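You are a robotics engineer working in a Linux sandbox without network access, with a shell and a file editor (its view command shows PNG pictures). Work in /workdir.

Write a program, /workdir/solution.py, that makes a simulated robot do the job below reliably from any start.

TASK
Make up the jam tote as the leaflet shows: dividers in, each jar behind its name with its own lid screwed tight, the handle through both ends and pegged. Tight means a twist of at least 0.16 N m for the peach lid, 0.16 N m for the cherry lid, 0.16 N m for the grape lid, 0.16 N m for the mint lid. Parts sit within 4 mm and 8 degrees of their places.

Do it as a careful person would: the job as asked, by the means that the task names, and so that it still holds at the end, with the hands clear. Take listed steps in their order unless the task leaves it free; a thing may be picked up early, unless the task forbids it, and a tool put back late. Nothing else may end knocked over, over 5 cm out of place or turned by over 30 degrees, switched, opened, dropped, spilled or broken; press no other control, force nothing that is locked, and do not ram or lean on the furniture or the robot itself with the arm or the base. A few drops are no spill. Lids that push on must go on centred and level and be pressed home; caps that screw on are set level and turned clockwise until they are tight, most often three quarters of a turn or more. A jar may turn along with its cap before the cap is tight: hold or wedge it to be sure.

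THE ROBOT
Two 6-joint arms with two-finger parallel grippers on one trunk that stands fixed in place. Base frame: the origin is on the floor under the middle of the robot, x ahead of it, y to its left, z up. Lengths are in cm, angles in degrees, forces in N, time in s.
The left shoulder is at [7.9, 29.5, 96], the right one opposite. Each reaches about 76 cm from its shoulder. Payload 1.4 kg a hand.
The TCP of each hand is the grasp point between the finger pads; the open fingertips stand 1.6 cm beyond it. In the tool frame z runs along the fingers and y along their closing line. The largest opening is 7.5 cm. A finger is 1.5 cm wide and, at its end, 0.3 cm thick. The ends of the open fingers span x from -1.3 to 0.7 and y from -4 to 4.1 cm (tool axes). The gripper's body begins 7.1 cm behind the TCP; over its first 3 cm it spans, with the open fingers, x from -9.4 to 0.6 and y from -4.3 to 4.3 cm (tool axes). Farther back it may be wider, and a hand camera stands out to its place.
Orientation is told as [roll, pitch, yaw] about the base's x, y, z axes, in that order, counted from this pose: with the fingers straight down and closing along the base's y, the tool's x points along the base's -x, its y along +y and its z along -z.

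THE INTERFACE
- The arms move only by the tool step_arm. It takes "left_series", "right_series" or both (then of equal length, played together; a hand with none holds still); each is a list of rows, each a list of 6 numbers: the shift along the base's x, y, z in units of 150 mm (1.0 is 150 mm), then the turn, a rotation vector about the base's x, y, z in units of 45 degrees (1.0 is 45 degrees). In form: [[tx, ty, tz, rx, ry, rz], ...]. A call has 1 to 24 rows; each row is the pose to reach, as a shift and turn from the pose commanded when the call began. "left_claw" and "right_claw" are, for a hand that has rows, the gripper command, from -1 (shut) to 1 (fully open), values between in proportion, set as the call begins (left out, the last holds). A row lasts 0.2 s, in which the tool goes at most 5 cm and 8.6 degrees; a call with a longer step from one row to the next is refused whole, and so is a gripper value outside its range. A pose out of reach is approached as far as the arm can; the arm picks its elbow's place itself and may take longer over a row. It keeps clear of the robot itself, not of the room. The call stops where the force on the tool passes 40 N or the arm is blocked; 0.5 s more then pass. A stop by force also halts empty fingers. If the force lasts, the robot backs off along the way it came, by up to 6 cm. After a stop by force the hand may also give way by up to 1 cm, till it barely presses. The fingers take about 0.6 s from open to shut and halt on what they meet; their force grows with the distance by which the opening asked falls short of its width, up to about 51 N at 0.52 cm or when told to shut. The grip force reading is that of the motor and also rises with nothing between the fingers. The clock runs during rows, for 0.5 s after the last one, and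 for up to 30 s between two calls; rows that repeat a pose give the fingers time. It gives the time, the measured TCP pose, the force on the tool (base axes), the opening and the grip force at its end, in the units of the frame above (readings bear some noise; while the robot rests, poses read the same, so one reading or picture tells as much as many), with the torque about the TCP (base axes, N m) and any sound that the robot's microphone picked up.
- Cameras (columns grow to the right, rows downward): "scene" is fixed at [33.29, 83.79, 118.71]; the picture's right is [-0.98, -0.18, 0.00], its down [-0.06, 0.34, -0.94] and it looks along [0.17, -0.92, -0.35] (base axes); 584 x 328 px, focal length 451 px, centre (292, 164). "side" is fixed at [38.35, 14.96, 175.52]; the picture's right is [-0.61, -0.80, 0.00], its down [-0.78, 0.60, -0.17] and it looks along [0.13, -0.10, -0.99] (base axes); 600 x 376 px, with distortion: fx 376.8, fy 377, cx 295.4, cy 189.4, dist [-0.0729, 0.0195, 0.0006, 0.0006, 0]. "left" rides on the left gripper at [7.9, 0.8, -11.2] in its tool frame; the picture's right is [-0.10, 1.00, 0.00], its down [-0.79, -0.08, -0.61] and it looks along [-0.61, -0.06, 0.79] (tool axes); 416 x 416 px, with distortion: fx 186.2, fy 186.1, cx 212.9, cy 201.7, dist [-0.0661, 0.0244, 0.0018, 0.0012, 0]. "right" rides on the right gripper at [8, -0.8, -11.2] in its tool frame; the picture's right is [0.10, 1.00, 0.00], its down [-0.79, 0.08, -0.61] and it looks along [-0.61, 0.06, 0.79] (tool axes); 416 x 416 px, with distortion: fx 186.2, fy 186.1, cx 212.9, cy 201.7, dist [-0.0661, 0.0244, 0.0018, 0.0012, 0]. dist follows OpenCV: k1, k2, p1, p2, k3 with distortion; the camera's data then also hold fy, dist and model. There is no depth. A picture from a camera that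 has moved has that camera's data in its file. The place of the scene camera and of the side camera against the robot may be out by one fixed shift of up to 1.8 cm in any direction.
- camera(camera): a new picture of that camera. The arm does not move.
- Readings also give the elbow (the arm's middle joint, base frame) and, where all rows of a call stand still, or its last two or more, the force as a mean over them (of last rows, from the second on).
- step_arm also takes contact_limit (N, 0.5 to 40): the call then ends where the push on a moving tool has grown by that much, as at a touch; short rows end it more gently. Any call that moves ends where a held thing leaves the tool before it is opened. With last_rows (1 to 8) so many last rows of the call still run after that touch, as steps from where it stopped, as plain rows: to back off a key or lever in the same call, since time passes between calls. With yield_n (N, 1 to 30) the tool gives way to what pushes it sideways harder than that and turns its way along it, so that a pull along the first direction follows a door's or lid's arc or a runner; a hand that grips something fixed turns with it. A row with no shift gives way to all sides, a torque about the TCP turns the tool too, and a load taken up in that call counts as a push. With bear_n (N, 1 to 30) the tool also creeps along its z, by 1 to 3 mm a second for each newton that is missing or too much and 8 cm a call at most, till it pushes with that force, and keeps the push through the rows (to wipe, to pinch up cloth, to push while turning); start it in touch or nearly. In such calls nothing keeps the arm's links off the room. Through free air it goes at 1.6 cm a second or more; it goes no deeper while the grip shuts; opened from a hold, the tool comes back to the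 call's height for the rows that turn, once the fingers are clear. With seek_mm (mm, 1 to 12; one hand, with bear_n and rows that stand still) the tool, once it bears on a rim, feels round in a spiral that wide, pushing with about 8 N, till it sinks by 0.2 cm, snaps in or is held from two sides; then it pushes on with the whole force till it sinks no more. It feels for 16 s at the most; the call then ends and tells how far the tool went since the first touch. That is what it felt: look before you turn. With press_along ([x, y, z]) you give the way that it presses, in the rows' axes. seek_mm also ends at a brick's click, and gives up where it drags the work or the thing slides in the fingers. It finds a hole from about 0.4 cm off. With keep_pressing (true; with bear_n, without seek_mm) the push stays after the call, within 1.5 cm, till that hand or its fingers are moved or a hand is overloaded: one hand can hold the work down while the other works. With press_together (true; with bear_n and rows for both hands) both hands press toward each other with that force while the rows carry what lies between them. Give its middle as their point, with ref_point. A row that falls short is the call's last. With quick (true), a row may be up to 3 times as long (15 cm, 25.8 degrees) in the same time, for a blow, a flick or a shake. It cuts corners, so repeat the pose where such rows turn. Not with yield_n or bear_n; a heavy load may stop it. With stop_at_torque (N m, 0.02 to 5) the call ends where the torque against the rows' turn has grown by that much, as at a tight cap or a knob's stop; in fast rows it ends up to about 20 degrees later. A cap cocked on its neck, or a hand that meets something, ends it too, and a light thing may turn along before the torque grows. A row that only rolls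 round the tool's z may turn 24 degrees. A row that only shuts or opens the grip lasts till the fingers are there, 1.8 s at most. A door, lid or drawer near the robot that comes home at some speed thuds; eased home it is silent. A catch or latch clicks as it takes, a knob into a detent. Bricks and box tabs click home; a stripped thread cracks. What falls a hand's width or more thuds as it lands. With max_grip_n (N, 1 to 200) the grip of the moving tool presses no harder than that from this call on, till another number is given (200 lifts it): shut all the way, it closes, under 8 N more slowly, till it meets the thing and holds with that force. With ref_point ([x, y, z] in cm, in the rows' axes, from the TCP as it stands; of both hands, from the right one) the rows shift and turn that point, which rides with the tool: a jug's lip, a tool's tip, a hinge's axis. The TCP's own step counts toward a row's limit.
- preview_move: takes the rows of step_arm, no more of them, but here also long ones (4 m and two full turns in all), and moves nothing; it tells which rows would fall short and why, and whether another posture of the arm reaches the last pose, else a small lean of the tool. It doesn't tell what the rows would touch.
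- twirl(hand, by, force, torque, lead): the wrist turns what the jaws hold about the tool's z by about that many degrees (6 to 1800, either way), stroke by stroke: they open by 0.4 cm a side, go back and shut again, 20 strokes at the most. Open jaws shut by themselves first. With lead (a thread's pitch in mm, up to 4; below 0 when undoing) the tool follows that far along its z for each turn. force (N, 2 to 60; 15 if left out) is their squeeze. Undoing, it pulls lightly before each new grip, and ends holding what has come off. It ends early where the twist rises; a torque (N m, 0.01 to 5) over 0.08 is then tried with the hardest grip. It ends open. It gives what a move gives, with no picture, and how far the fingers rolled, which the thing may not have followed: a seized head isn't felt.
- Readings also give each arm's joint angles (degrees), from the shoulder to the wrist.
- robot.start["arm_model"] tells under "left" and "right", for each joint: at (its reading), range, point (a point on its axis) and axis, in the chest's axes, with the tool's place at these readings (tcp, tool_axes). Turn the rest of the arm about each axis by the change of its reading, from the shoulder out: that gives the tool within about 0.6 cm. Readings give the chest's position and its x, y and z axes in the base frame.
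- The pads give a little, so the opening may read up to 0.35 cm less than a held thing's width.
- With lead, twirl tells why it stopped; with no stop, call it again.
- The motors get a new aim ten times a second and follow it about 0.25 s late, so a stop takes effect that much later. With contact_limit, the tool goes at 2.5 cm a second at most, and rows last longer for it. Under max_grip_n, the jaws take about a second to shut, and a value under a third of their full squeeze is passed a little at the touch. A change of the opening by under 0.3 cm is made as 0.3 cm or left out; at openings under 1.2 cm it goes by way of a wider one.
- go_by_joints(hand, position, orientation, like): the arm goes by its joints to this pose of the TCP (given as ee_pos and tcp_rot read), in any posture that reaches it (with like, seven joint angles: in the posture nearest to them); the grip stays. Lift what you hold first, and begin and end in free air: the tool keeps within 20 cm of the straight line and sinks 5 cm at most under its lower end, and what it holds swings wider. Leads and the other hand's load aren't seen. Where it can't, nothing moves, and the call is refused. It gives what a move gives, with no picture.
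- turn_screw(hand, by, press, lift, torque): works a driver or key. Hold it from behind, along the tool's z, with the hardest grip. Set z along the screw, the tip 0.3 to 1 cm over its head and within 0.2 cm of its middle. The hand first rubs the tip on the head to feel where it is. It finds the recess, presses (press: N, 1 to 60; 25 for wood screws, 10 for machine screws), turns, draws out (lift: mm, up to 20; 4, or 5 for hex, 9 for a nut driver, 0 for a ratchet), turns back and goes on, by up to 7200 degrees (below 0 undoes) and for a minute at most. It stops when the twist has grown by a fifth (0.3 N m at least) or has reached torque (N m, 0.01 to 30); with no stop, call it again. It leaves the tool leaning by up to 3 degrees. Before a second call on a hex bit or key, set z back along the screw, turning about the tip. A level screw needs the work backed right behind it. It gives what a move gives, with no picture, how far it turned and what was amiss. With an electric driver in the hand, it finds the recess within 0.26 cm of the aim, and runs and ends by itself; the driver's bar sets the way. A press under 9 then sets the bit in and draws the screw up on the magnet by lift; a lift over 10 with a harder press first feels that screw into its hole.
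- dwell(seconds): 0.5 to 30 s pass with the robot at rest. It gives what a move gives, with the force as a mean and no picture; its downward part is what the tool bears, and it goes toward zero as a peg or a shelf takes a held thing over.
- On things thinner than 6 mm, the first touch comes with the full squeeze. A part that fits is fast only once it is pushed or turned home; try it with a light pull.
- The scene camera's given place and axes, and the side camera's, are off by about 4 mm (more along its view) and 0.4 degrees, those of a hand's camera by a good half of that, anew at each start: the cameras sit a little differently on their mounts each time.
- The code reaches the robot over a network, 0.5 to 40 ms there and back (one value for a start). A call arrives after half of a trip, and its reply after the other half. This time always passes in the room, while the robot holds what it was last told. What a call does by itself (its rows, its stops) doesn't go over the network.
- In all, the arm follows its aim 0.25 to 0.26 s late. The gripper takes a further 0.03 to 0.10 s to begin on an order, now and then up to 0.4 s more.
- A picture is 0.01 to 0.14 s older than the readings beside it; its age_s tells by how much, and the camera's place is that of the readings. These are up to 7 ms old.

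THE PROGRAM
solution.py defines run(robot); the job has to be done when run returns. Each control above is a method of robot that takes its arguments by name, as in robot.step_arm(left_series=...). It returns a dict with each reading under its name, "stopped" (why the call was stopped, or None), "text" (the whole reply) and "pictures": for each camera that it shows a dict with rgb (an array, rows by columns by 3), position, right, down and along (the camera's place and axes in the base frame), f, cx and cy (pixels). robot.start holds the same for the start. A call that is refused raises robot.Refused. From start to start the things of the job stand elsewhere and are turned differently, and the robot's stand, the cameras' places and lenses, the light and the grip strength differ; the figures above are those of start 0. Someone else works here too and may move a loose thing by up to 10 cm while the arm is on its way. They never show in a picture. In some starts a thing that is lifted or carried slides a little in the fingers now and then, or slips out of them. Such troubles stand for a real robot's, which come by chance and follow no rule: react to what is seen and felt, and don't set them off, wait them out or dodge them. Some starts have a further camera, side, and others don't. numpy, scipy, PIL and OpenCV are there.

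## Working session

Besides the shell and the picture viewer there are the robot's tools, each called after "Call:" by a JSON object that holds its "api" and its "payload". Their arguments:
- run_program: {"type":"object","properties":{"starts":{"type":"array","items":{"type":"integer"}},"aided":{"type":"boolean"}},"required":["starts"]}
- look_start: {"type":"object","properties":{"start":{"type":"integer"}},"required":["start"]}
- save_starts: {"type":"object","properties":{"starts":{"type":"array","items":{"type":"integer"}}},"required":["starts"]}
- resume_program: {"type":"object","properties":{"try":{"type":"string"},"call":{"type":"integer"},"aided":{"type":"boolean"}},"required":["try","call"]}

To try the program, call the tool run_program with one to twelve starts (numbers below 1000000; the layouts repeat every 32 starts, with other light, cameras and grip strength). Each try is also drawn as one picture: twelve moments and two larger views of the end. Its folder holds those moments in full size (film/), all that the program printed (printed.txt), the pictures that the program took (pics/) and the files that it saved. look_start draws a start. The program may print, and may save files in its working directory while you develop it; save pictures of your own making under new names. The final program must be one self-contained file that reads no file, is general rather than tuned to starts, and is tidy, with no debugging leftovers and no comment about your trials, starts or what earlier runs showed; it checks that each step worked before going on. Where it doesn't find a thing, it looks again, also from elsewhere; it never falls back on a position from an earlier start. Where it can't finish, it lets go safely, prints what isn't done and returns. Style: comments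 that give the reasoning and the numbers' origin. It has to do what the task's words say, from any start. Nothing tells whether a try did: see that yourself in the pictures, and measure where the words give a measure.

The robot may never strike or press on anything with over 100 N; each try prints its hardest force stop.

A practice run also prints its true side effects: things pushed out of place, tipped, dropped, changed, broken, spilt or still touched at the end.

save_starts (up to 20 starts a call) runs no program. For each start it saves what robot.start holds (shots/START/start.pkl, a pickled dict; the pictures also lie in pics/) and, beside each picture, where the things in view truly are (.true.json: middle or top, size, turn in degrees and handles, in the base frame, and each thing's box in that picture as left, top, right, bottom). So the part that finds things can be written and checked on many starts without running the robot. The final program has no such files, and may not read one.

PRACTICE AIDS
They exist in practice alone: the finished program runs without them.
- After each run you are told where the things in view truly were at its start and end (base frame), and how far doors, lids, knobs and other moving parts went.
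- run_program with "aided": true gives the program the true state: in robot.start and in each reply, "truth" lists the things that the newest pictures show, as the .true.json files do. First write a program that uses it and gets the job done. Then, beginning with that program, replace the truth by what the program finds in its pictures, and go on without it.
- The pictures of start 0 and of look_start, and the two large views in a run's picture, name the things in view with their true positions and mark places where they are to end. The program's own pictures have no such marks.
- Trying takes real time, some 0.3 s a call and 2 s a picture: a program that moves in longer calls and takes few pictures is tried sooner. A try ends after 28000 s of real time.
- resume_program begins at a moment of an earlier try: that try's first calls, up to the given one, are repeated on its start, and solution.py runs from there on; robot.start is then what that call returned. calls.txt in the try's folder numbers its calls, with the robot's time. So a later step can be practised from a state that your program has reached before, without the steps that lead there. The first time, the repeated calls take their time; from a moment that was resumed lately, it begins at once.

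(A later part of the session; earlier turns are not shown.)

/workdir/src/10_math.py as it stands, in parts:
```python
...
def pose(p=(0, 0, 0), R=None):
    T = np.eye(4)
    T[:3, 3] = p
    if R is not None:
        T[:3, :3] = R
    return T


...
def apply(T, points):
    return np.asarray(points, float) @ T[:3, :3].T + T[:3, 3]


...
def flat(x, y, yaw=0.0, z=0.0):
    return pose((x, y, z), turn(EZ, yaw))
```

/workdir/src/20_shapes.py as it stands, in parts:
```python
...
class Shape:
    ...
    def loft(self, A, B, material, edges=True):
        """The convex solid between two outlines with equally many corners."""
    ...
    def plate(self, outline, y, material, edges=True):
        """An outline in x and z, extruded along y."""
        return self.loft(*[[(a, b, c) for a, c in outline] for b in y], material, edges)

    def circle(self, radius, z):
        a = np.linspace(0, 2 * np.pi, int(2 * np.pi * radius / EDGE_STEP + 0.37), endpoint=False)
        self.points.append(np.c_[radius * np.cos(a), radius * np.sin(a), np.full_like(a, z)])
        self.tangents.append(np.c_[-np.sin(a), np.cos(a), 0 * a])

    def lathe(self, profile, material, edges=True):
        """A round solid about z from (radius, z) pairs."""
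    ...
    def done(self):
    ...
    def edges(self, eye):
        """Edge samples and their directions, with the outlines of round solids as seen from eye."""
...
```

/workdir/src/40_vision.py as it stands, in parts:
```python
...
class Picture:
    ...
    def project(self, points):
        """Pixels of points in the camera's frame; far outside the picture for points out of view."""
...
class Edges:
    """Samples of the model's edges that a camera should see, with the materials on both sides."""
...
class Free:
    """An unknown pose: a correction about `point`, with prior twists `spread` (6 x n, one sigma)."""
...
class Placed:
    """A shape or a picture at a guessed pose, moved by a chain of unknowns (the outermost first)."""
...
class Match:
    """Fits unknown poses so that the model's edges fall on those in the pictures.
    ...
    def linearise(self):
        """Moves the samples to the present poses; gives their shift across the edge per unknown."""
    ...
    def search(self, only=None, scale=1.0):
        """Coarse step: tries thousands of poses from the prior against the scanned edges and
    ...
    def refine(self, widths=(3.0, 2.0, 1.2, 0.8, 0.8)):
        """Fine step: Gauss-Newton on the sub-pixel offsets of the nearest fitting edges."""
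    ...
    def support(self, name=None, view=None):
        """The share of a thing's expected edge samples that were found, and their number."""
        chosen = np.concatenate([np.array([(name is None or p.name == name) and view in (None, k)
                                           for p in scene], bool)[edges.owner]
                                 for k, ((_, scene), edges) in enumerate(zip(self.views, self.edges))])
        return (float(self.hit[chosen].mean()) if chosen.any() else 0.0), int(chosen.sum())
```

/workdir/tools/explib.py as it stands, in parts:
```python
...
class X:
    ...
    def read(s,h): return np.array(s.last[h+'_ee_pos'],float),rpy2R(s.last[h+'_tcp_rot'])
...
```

```bash
cd /workdir; cat > tools/pmodel.py <<'E'
# parametric models for measuring
P=dict(L=11.2,W=3.25,H=12.6,end=0.8,wall=0.7,wallH=3.2,floor=0.5,mid=0.2,midH=3.2,sh0=4.3,sh1=5.3,post=1.8,holeW=0.8,hole0=10.0,hole1=11.4,
       slotY=5.3,slotW=0.25,slotX=2.9,labW=2.25,lab0=0.65,lab1=2.6,labY0=2.65,labY1=7.95,
       bX=17.,bY=26.5,bT=0.8,blkX=-10.5,blkY=-6.,blkW=1.2,blkL=3.7,blkH=2.0,stX=1.7,stIn=0.25,stOut=0.7,stH=0.7,
       restY0=-13.5,restY1=5.5,restW=0.5,restX0=10.0,restX1=13.0,restH=1.2,
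       barL=13.7,barW=0.7,barH=0.6,tap=0.5,tipW=0.5,tipH=0.4,pinY=12.1,pinR=0.38,
       dvT=0.2,dvL=2.8,dvH=3.2,lidR=2.3,lidH=1.2,pegR=0.65,peg0=1.8,peg1=3.3,
       jarR=2.2,jarB=0.4,jarRB=1.9,jarS0=3.5,jarS1=4.2,neckR=1.9,jarH=5.2,jamR=1.95,jamN=1.6,jamH=4.4,jamS=3.4)
def tote(g):
    s=Shape(); L,W=g['L'],g['W']; Li=L-g['end']; Wi=W-g['wall']
    s.box(pm(Wi),pm(Li),(0,g['floor']),'wood'); s.box(pm(Wi),pm(g['mid']),(g['floor'],g['midH']),'wood')
    for k in(-1,1):
        y=(k*Li,k*L); p,h=g['post'],g['holeW']
        s.plate([(-W,0),(W,0),(W,g['sh0']),(p,g['sh1']),(-p,g['sh1']),(-W,g['sh0'])],y,'wood')
        s.box(pm(p),y,(g['sh1'],g['hole0']),'wood'); s.box(pm(p),y,(g['hole1'],g['H']),'wood')
        a,b=g['slotY']-g['slotW'],g['slotY']+g['slotW']
        s.box((k*g['slotX'],k*W),pm(Li),(0,g['wallH']),'wood')
        for yy in ((-Li,-b),(-a,a),(b,Li)): s.box((k*Wi,k*g['slotX']),yy,(g['floor'],g['wallH']),'wood')
        for m in(-1,1): s.box((m*h,m*p),y,(g['hole0'],g['hole1']),'wood')
    for n,y in zip(('peach','cherry','grape','mint'),(g['labY1'],g['labY0'],-g['labY0'],-g['labY1'])):
        s.box((-W-.01,-W),(y-g['labW'],y+g['labW']),(g['lab0'],g['lab1']),n)
    return s.done()
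def board(g):
    s=Shape(); s.box(pm(g['bX']),pm(g['bY']),(-g['bT'],0),'board')
    s.box((g['blkX']-g['blkW'],g['blkX']+g['blkW']),(g['blkY']-g['blkL'],g['blkY']+g['blkL']),(0,g['blkH']),'wood')
    for y in(2.5,7.5):
        for k in(-1,1): s.box((-10.5-g['stX'],-10.5+g['stX']),(y+k*g['stIn'],y+k*g['stOut']),(0,g['stH']),'board')
    for y in(g['restY0'],g['restY1']): s.box((g['restX0'],g['restX1']),(y-g['restW'],y+g['restW']),(0,g['restH']),'board')
    return s.done()
def bar(g):
    s=Shape(); ring=lambda w,h,y:[(-w,y,-h),(w,y,-h),(w,y,h),(-w,y,h)]; Y=g['barL']-g['tap']
    s.loft(ring(g['barW'],g['barH'],-Y),ring(g['barW'],g['barH'],Y),'walnut')
    for k in(-1,1): s.loft(ring(g['barW'],g['barH'],k*Y),ring(g['tipW'],g['tipH'],k*g['barL']),'walnut')
    return s.done()
def divider(g): return Shape().box(pm(g['dvL']),pm(g['dvT']),(0,g['dvH']),'walnut').done()
def lid(g,n): return Shape().lathe([(g['lidR'],0),(g['lidR'],g['lidH'])],n).done()
def peg(g): return Shape().lathe([(g['pegR'],g['peg0']),(g['pegR'],g['peg1'])],'peg').lathe([(.3,0),(.3,g['peg0'])],'peg').done()
def jar(g,n): return Shape().lathe([(g['jarRB'],0),(g['jarR'],g['jarB']),(g['jarR'],g['jarS0']),(g['neckR'],g['jarS1']),(g['neckR'],g['jarH'])],n+' jam').done()
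F=dict(fx=0.65,tipZ=1.6,tipT=0.3,baseZ=-6.2,baseT=2.3)
def gripper(gap,f=F):
    s=Shape()
    for k in(-1,1):
        ring=lambda x0,z,t:[(x0,k*gap/2,z),(f['fx'],k*gap/2,z),(f['fx'],k*(gap/2+t),z),(x0,k*(gap/2+t),z)]
        T=lambda z: f['tipT']+(f['baseT']-f['tipT'])*(f['tipZ']-z)/(f['tipZ']-f['baseZ'])
        R=[ring(x,z,T(z)) for x,z in((-.5,f['tipZ']),(-3,-2.3),(-5.5,-4.6),(-9.4,f['baseZ']))]+[ring(-9.4,-7.4,f['baseT'])]
        for a,b in zip(R,R[1:]): s.loft(a,b,'grey')
    s.box((-9.4,.7),pm(4.5),(-10.1,-6.6),'grey')
    s.box((-7.4,-1.4),pm(3),(-20,-10.1),'grey')
    return s.done()
E
cat > tools/dev.py <<'E'
import pickle, sys, os, json, time
for f in ('10_math','20_shapes','40_vision'): exec(open(f'/workdir/src/{f}.py').read())
np.set_printoptions(suppress=True,linewidth=200,precision=2)
def rpy2R(r): return Rotation.from_euler('xyz',r,degrees=True).as_matrix()@FINGERS_DOWN
def tool(o,h): return pose(o[h+'_ee_pos'],rpy2R(o[h+'_tcp_rot']))
def draw(pic,cam,scene,scale=3,crop=None,match=None,k=0):
    im=cv2.resize(pic.rgb.astype(np.uint8),None,fx=scale,fy=scale,interpolation=cv2.INTER_CUBIC)
    if match is None:
        e=Edges(pic,cam,scene,range(len(scene)),2.0,0.4); px=e.pixels; hit=np.ones(len(px))
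    else:
        match.linearise(); n=np.cumsum([0]+[len(e.owner) for e in match.edges]); px=match.edges[k].pixels; hit=match.hit[n[k]:n[k+1]]
    for p,h in zip(px,hit):
        cv2.circle(im,tuple(np.round(((p+.5)*scale-.5)*4).astype(int)),3,(0,255,0) if h>.4 else (255,0,255),-1,cv2.LINE_AA,2)
    if crop: im=im[crop[1]*scale:crop[3]*scale,crop[0]*scale:crop[2]*scale]
    return im
def grid(ims,cols,out='/workdir/tmp/a.png'):
    h=max(i.shape[0] for i in ims); w=max(i.shape[1] for i in ims)
    W=np.zeros((h*((len(ims)+cols-1)//cols),w*cols,3),np.uint8)
    for i,m in enumerate(ims): W[(i//cols)*h:(i//cols)*h+m.shape[0],(i%cols)*w:(i%cols)*w+m.shape[1]]=m
    cv2.imwrite(out,W[...,::-1])
def shots(run):
    L=pickle.load(open(f'/workdir/runs/{run}/log.pkl','rb'))
    return L[0][2],[(a['camera'],Picture(o['pictures'][a['camera']]),a['last'],a) for n,a,o in L if n=='camera']
E
cat > tmp/t1.py <<'E'
exec(open('/workdir/tools/dev.py').read()); exec(open('/workdir/tools/pmodel.py').read())
st,S=shots('005_start0')
def things(g):
    T=[('tote',tote(g),flat(0,0)),('board',board(g),flat(0,0)),('bar',bar(g),flat(11.5,-4,0,1.8))]
    T+=[('div',divider(g),flat(-10.5,y)) for y in(2.5,7.5)]+[('peg',peg(g),flat(-10.5,y,0,.2)) for y in(-3.8,-8.2)]
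    T+=[('lid',lid(g,n),flat(x,y)) for n,x,y in(('peach',-3,-17),('cherry',5,-22.5),('grape',-9.6,-15.5),('mint',-10.5,-22.8))]
    T+=[('jar',jar(g,n),flat(x,y)) for n,x,y in(('peach',5,22.5),('cherry',-11,22.5),('grape',-3,17),('mint',11.5,16.5))]
    return T
B=pose((-56,-6,-74.8))
if __name__=='__main__':
  TH=things(P); ims=[]; out=[]
  for h,pic,o,a in S:
    if h not in('left','right'): continue
    t0=time.time(); Tt=B@tool(o,h)
    f=Free(Tt[:3,3],np.diag([.7]*3+[3*DEG]*3))
    cam=Placed(pic,B@pic.told,[f])
    sc=[Placed(s,T,name=n,measure=n!='jar') for n,s,T in TH]+[Placed(gripper(o[h+'_finger_gap']),Tt,[f],measure=False)]
    m=Match([(cam,sc)]); m.search(); m.search(scale=.3); m.refine()
    x=f.spread@f.z; print(len(out),h,x[:3],x[3:]/DEG,m.support(),round(time.time()-t0,2))
    out.append(cam.T); ims.append(draw(pic,None,None,2,(0,0,416,300),m)[::1,::1])
  pickle.dump(out,open('tmp/cams.pkl','wb'))
  grid([cv2.resize(i,None,fx=.55,fy=.55,interpolation=cv2.INTER_AREA) for i in ims[:20]],4)
E
OMP_NUM_THREADS=1 python3 tmp/t1.py
```

```text
0 left [-0.52 -0.57  0.45] [-1.96 -0.65  3.78] (0.5316560982510692, 337) 0.11
1 left [0.2  0.17 0.01] [1.13 0.31 2.6 ] (0.840010679695784, 117) 0.04
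2 left [-0.16 -0.08 -0.02] [-0.58  1.08  3.6 ] (0.500067215561694, 644) 0.18
3 left [-0.23 -0.51  0.33] [-1.21  0.31  3.02] (0.42642174982961667, 1215) 0.26
4 left [-0.44 -0.19  0.07] [-0.29  1.29  3.57] (0.4571548685083465, 1450) 0.24
5 left [0.15 0.09 0.87] [ 0.9  -2.52  2.3 ] (0.7525874544167757, 436) 0.08
6 left [-0.87 -0.45  0.07] [-0.93 -3.77  2.61] (0.48133619140152223, 1328) 0.2
7 left [-0.76 -1.02 -0.1 ] [ 2.05 -5.34  4.99] (0.4168384798293781, 1475) 0.23
8 left [ 0.3  -0.08 -0.74] [-3.32 -3.01  0.53] (0.3733660409260031, 1352) 0.22
9 left [ 0.06 -0.38 -0.12] [0.96 2.9  2.69] (0.7388069321710067, 468) 0.11
10 left [ 0.18 -0.57  0.26] [-0.97  2.77  2.5 ] (0.6718432575450561, 436) 0.1
11 left [-0.31 -0.03  0.05] [ 2.03 -0.01  3.39] (0.6154931969537479, 1239) 0.21
12 left [ 0.22 -0.15  0.18] [ 1.52 -0.12  3.33] (0.6793435107818665, 1001) 0.18
13 left [-0.45 -0.05 -0.04] [-0.27 -0.48  3.61] (0.5659216961137125, 848) 0.16
14 right [ 0.47 -0.74 -1.6 ] [-6.26  5.52  1.1 ] (0.4234923588779682, 1110) 0.24
15 right [ 0.88 -0.82 -0.18] [-5.41  1.91  3.38] (0.7035980144824902, 589) 0.11
16 right [ 0.56 -0.3  -1.39] [-4.42  0.87  1.61] (0.4574461904110296, 795) 0.17
17 right [ 0.11 -0.44 -0.95] [-6.2   2.97  0.72] (0.5614612923005847, 652) 0.13
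18 right [-0.14 -0.31 -0.69] [-4.21  1.97  2.85] (0.5970667333112865, 1368) 0.23
19 right [ 0.25 -0.49 -0.66] [-6.2   0.74  2.47] (0.6270507840124491, 1109) 0.21
20 right [-0.16 -0.84 -1.8 ] [-5.47 -1.83  2.15] (0.43635753509658803, 1762) 0.28
21 right [ 0.37  0.11 -1.33] [-3.41  0.02  0.92] (0.6988524493246148, 681) 0.16
22 right [ 1.    0.5  -1.58] [-3.07  0.99 -0.97] (0.6261821382204517, 614) 0.12
23 right [ 0.05 -0.6  -0.87] [-4.52  0.5   2.96] (0.5456844792297083, 1112) 0.21
24 right [-0.43  0.2  -1.09] [-4.19  2.65  2.75] (0.7866216629058567, 421) 0.07
25 right [ 0.65 -0.05 -1.39] [-3.94  0.98 -0.34] (0.7503754184355783, 419) 0.13
26 right [ 0.27 -0.43 -0.82] [-5.66  0.32  2.85] (0.6313997816729638, 1187) 0.19
```

View /workdir/tmp/a.png

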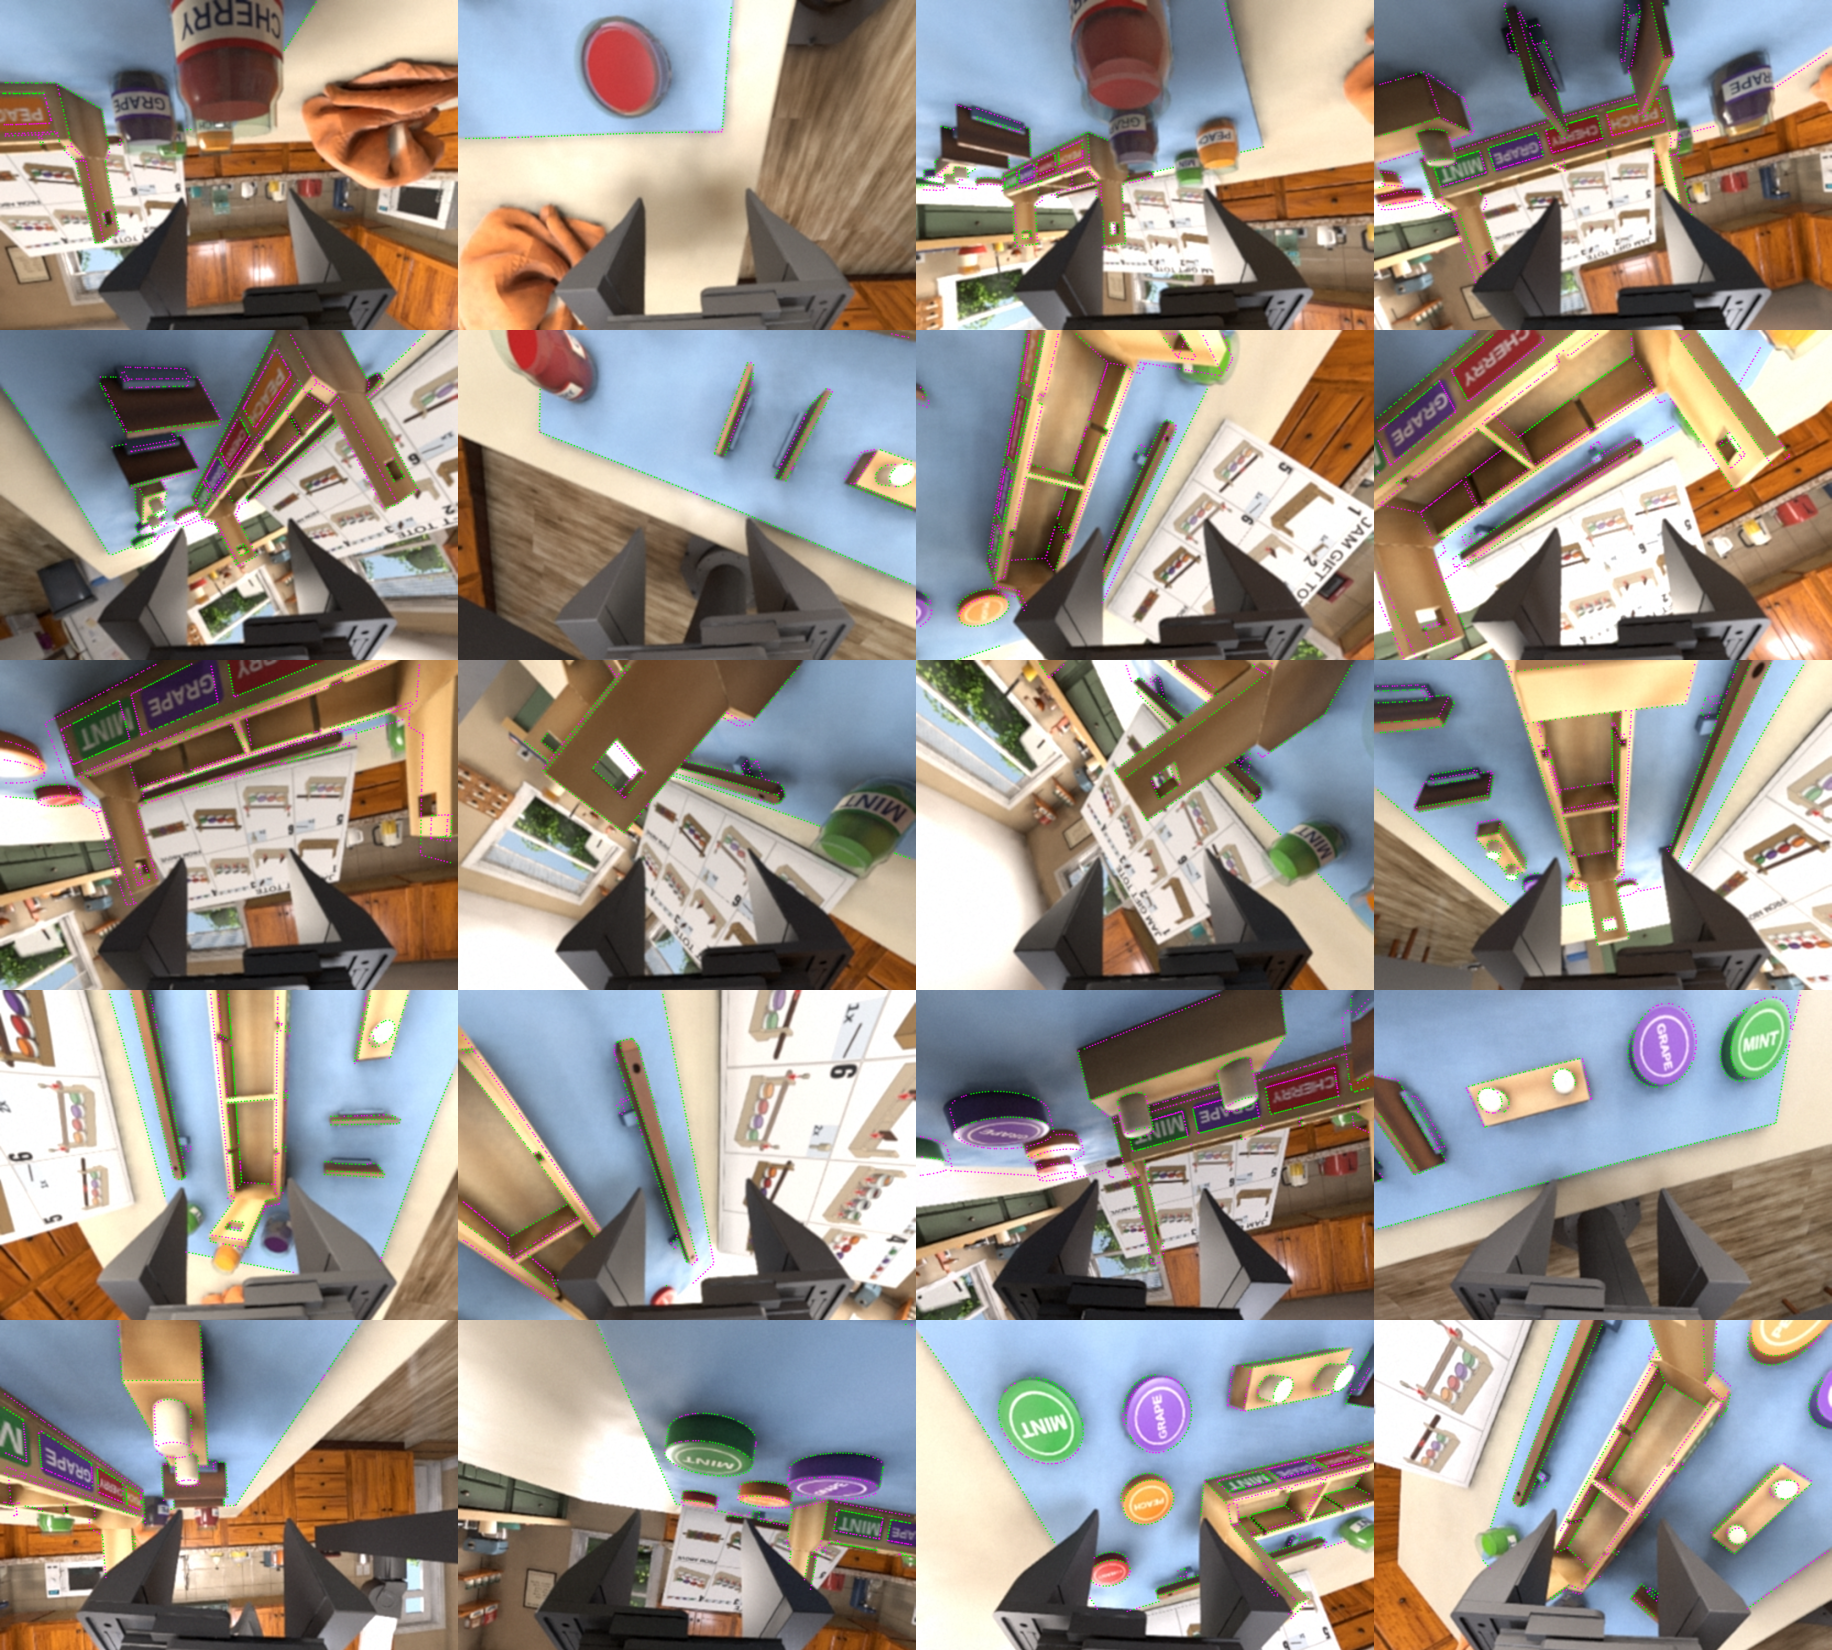

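```bash
cd /workdir; cat > tmp/ba.py <<'E'
src=open('/workdir/tmp/t1.py').read().split("if __name__")[0]; exec(src)
S=[s for s in S if s[0] in('left','right')]
cams=pickle.load(open('tmp/cams.pkl','rb'))
if os.path.exists('tmp/geo.json'): P.update(json.load(open('tmp/geo.json')))
P.update(json.loads(sys.argv[2]) if len(sys.argv)>2 else {})
FIX=dict(L=11.2,W=3.25,H=12.6,bX=17.,bY=26.5,bT=.8,blkX=-10.5,blkY=-6,barL=13.7,barW=.7,barH=.6,dvT=.2,dvL=2.8,dvH=3.2,lidR=2.3,lidH=1.2,pegR=.65,peg1=3.3,blkH=2.0,restH=1.2)
names=[k for k in P if not k.startswith(('jar','jam','neck','pin'))]
def fit(i,TH,T0,wd,search):
    h,pic,o,a=S[i]; Tt=T0@inv(pic.told)@tool(o,h)
    f=Free(Tt[:3,3],np.diag([.7]*3+[2*DEG]*3)); cam=Placed(pic,T0,[f])
    sc=[Placed(s,T,name=n,measure=n!='jar') for n,s,T in TH]+[Placed(gripper(o[h+'_finger_gap']),Tt,[f],measure=False)]
    m=Match([(cam,sc)])
    if search: m.search(); m.search(scale=.3)
    m.refine(wd); return m,cam
if __name__=='__main__':
  for it,w in enumerate(json.loads(sys.argv[1])):
    TH=things(P); D={}
    for k in names: D[k]=things({**P,k:P[k]+1e-5})
    H=np.diag([1/(.02 if k in FIX else .5)**2 for k in names]); g=np.array([(FIX[k]-P[k])/.02**2 if k in FIX else 0 for k in names]); sup=[]
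    for i in range(len(S)):
        m,cam=fit(i,TH,cams[i],(2*w,1.5*w,w,w),it in(2,4) and w>1.5); cams[i]=cam.T; J=m.linearise(); e=m.edges[0]; pic=S[i][1]; sup.append(m.support()[0])
        G=np.zeros((len(J),len(names)))
        for o in np.unique(e.owner):
            k=e.owner==o; loc=inv(cam.T)@TH[o][2]; eye=inv(loc)[:3,3]
            p0=TH[o][1].edges(eye)[0]
            if e.index[k].max()>=len(p0): continue
            u0=pic.project(apply(loc,p0[e.index[k]]))
            for c,n in enumerate(names):
                p1=D[n][o][1].edges(eye)[0]
                if len(p1)==len(p0): G[k,c]=((pic.project(apply(loc,p1[e.index[k]]))-u0)*e.across[k]).sum(1)/1e-5
        W=m.weight; A=(J.T*W)@J+np.eye(6); Bm=(J.T*W)@G
        H+=(G.T*W)@G-Bm.T@np.linalg.solve(A,Bm); g+=G.T@(W*m.offset)-Bm.T@np.linalg.solve(A,J.T@(W*m.offset))
    d=np.linalg.solve(H,g)
    for k,v in zip(names,d): P[k]+=1.5*v
    print(it,w,np.mean(sup).round(3),np.abs(d).max().round(3))
  print(np.round(sup,2)); sd=np.sqrt(np.diag(np.linalg.inv(H)))
  print(' '.join(f'{k}={P[k]:.2f}' +(f'(±{s:.2f})' if s>.02 else '') for k,s in zip(names,sd)))
  json.dump(P,open('tmp/geo.json','w')); pickle.dump(cams,open('tmp/cams.pkl','wb'))
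E
export OMP_NUM_THREADS=1; time python3 tmp/ba.py '[4,4,3,3,2,2,1.5,1,1]' '{"labW":2.3,"labY0":2.55,"labY1":7.6,"lab0":0.5,"lab1":2.7,"wallH":3.2}'
cat > tmp/show.py <<'E'
A=sys.argv if 'sys' in dir() else __import__('sys').argv; args=A[1:]; del A[1:]
exec(open('/workdir/tmp/ba.py').read().split("if __name__=='__main__':\n  for it")[0])
TH=things(P); ims=[]
for a in args[2:]:
    i,*c=map(int,a.split(',')); h,pic,o,_=S[i]
    ims.append(draw(pic,cams[i],[(s,T) for n,s,T in TH]+[(gripper(o[h+'_finger_gap']),cams[i]@inv(pic.told)@tool(o,h))],int(args[0]),c or None))
grid(ims,int(args[1]))
E
python3 tmp/show.py 3 2 7,0,0,300,200 4,60,0,360,200 13,0,0,300,200 20,0,0,300,200
```

```text
0 4 0.541 0.26
1 4 0.706 0.134
2 3 0.788 0.192
3 3 0.805 0.024
4 2 0.816 0.023
5 2 0.816 0.014
6 1.5 0.822 0.012
7 1 0.823 0.01
8 1 0.823 0.007
[0.78 0.8  0.72 0.78 0.76 0.85 0.77 0.79 0.84 0.8  0.82 0.83 0.85 0.86 0.8  0.88 0.8  0.83 0.85 0.88 0.86 0.86 0.78 0.78 0.92 0.85 0.88]
L=11.17 W=3.27 H=12.58 end=0.76 wall=0.84 wallH=3.78 floor=0.63 mid=0.21 midH=3.78 sh0=3.76 sh1=5.02 post=1.78 holeW=0.79 hole0=10.01 hole1=11.38 slotY=5.29 slotW=0.26 slotX=2.84 labW=2.32 lab0=0.87 lab1=3.03 labY0=2.60 labY1=7.79 bX=16.93 bY=26.45 bT=0.80 blkX=-10.50 blkY=-5.99 blkW=1.20 blkL=3.58 blkH=1.96 stX=1.99 stIn=0.39 stOut=0.77 stH=0.94 restY0=-13.36(±0.03) restY1=5.33(±0.03) restW=0.33(±0.02) restX0=10.01(±0.02) restX1=13.07(±0.05) restH=1.19 barL=13.69 barW=0.69 barH=0.55 tap=0.54(±0.03) tipW=0.49 tipH=0.38 dvT=0.19 dvL=2.75 dvH=3.16 lidR=2.26 lidH=1.16 pegR=0.65 peg0=1.79 peg1=3.24
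real	0m43.382s
user	0m42.917s
sys	0m0.672s
```

View /workdir/tmp/a.png

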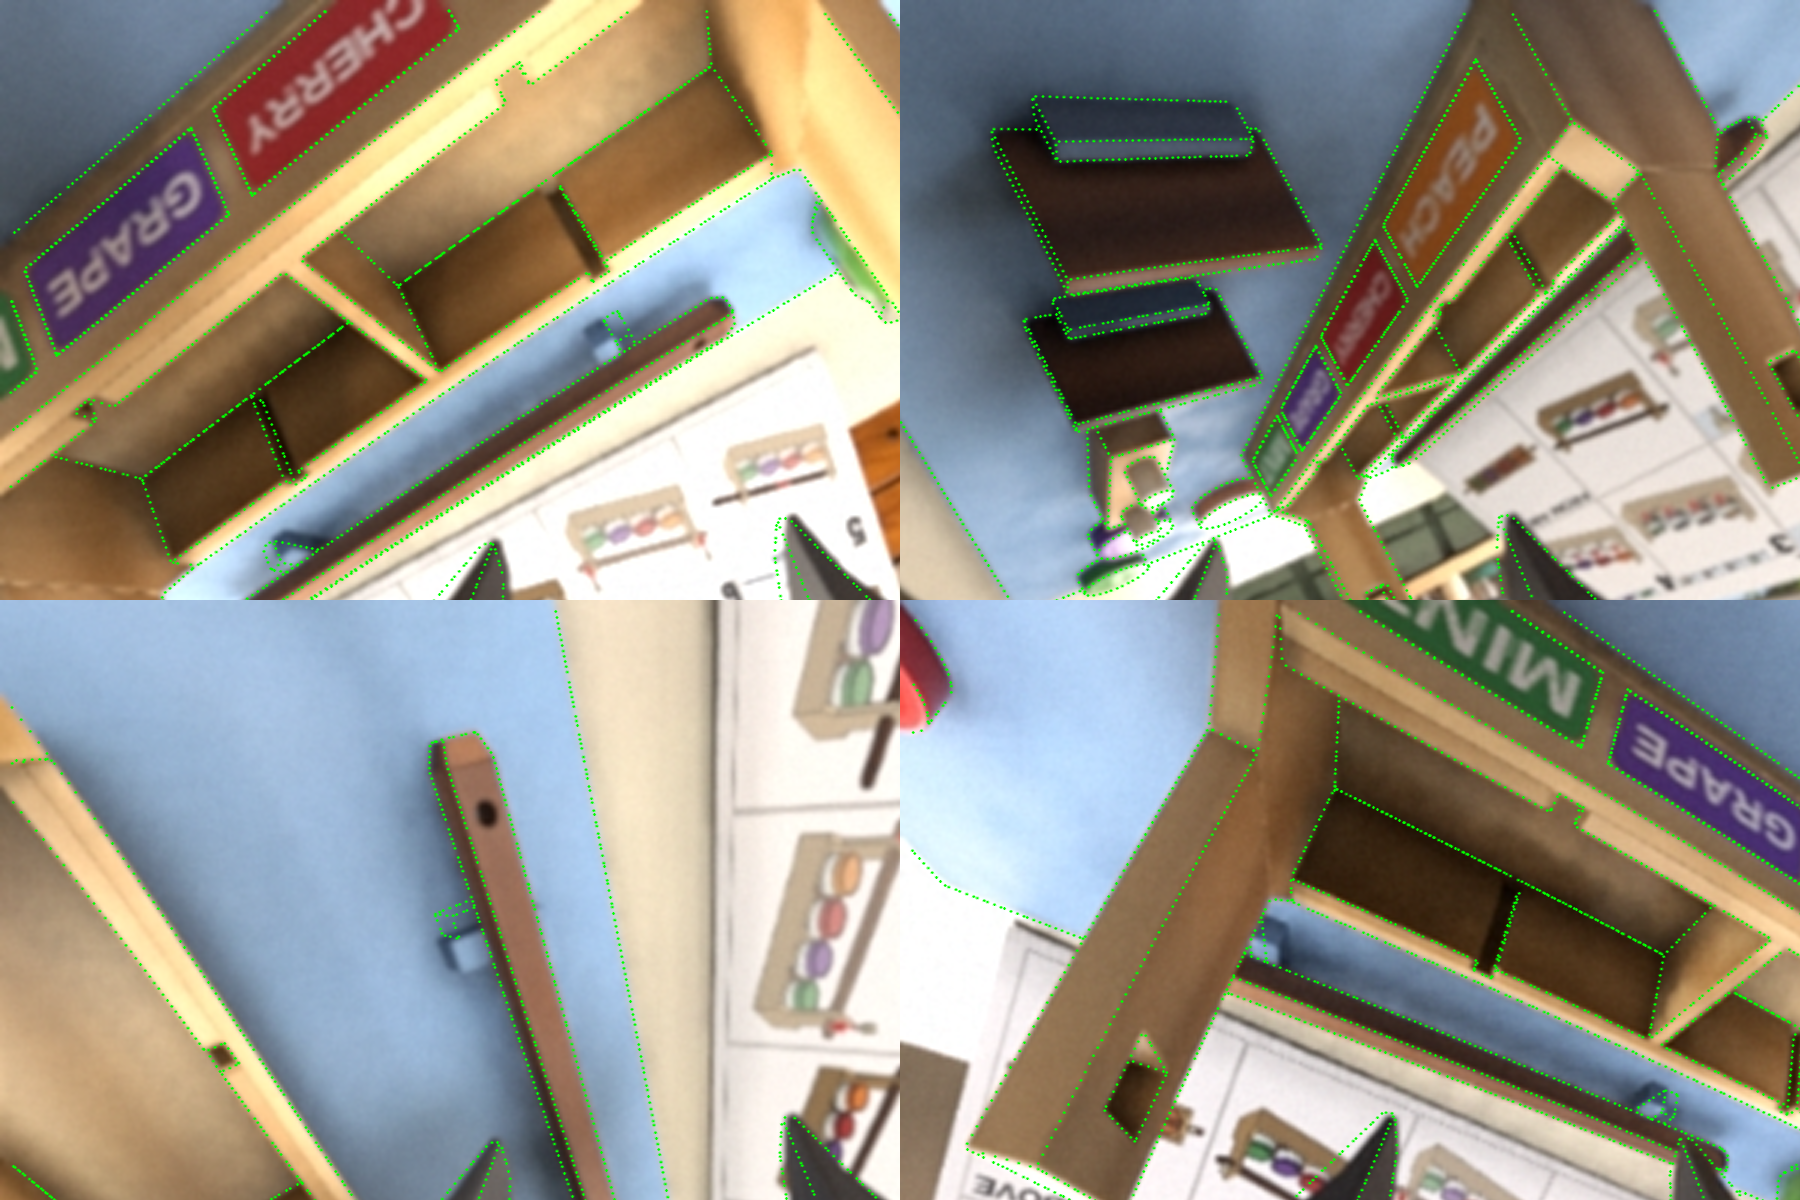

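```bash
cd /workdir; ls -la . src tools tmp runs
```

```text
.:
total 48
drwxr-xr-x  9 agent agent 4096 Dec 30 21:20 .
drwxr-xr-x 22 root  root  4096 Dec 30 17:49 ..
drwxr-xr-x  2 agent agent 4096 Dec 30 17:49 pics
drwxr-xr-x  8 agent agent 4096 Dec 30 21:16 runs
drwxr-xr-x 34 agent agent 4096 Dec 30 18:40 shots
-rw-r--r--  1 agent agent 5636 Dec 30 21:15 solution.py
drwxr-xr-x  2 agent agent 4096 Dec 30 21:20 src
drwxr-xr-x  3 agent agent 4096 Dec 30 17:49 start0
drwxr-xr-x  2 agent agent 4096 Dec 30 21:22 tmp
drwxr-xr-x  2 agent agent 4096 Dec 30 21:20 tools

runs:
total 32
drwxr-xr-x 8 agent agent 4096 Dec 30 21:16 .
drwxr-xr-x 9 agent agent 4096 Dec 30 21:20 ..
drwxr-xr-x 3 agent agent 4096 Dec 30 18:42 003_start9
drwxr-xr-x 4 agent agent 4096 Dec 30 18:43 004_start0
drwxr-xr-x 4 agent agent 4096 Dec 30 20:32 005_start0
drwxr-xr-x 4 agent agent 4096 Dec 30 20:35 006_start0
drwxr-xr-x 4 agent agent 4096 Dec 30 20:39 007_start0
drwxr-xr-x 4 agent agent 4096 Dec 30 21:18 008_start0

src:
total 36
drwxr-xr-x 2 agent agent  4096 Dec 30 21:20 .
drwxr-xr-x 9 agent agent  4096 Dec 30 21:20 ..
-rw-r--r-- 1 agent agent  2515 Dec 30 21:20 10_math.py
-rw-r--r-- 1 agent agent  6580 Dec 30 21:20 20_shapes.py
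-rw-r--r-- 1 agent agent 14247 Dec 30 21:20 40_vision.py

tmp:
total 22964
drwxr-xr-x 2 agent agent    4096 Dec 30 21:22 .
drwxr-xr-x 9 agent agent    4096 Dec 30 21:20 ..
-rw-r--r-- 1 agent agent 2585364 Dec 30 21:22 a.png
-rw-r--r-- 1 agent agent 2857200 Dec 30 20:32 b.png
-rw-r--r-- 1 agent agent    2419 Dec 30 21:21 ba.py
-rw-r--r-- 1 agent agent 3022846 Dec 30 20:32 c.png
-rw-r--r-- 1 agent agent    4442 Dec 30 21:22 cams.pkl
-rw-r--r-- 1 agent agent     435 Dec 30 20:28 chk.py
-rw-r--r-- 1 agent agent     901 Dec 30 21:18 fr.py
-rw-r--r-- 1 agent agent    1703 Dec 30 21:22 geo.json
-rw-r--r-- 1 agent agent     572 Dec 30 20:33 gv.py
-rw-r--r-- 1 agent agent     655 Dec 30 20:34 gv.txt
-rw-r--r-- 1 agent agent 2928680 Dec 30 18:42 hands.png
-rw-r--r-- 1 agent agent 3803077 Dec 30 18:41 scene0.png
-rw-r--r-- 1 agent agent     422 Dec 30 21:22 show.py
-rw-r--r-- 1 agent agent 4079088 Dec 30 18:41 side0.png
-rw-r--r-- 1 agent agent 4172872 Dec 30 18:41 side1.png
-rw-r--r-- 1 agent agent    1365 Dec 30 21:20 t1.py
-rw-r--r-- 1 agent agent    1360 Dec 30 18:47 views.txt

tools:
total 40
drwxr-xr-x 2 agent agent 4096 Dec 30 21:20 .
drwxr-xr-x 9 agent agent 4096 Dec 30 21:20 ..
-rw-r--r-- 1 agent agent 1498 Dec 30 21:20 dev.py
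-rw-r--r-- 1 agent agent 2655 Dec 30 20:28 explib.py
-rw-r--r-- 1 agent agent 1838 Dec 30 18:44 kin.py
-rw-r--r-- 1 agent agent  646 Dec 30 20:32 mont.py
-rw-r--r-- 1 agent agent 3514 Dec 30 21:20 pmodel.py
-rw-r--r-- 1 agent agent  656 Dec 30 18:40 summ.py
-rw-r--r-- 1 agent agent  877 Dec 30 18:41 summ2.py
-rw-r--r-- 1 agent agent 3325 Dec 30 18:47 views.py
```

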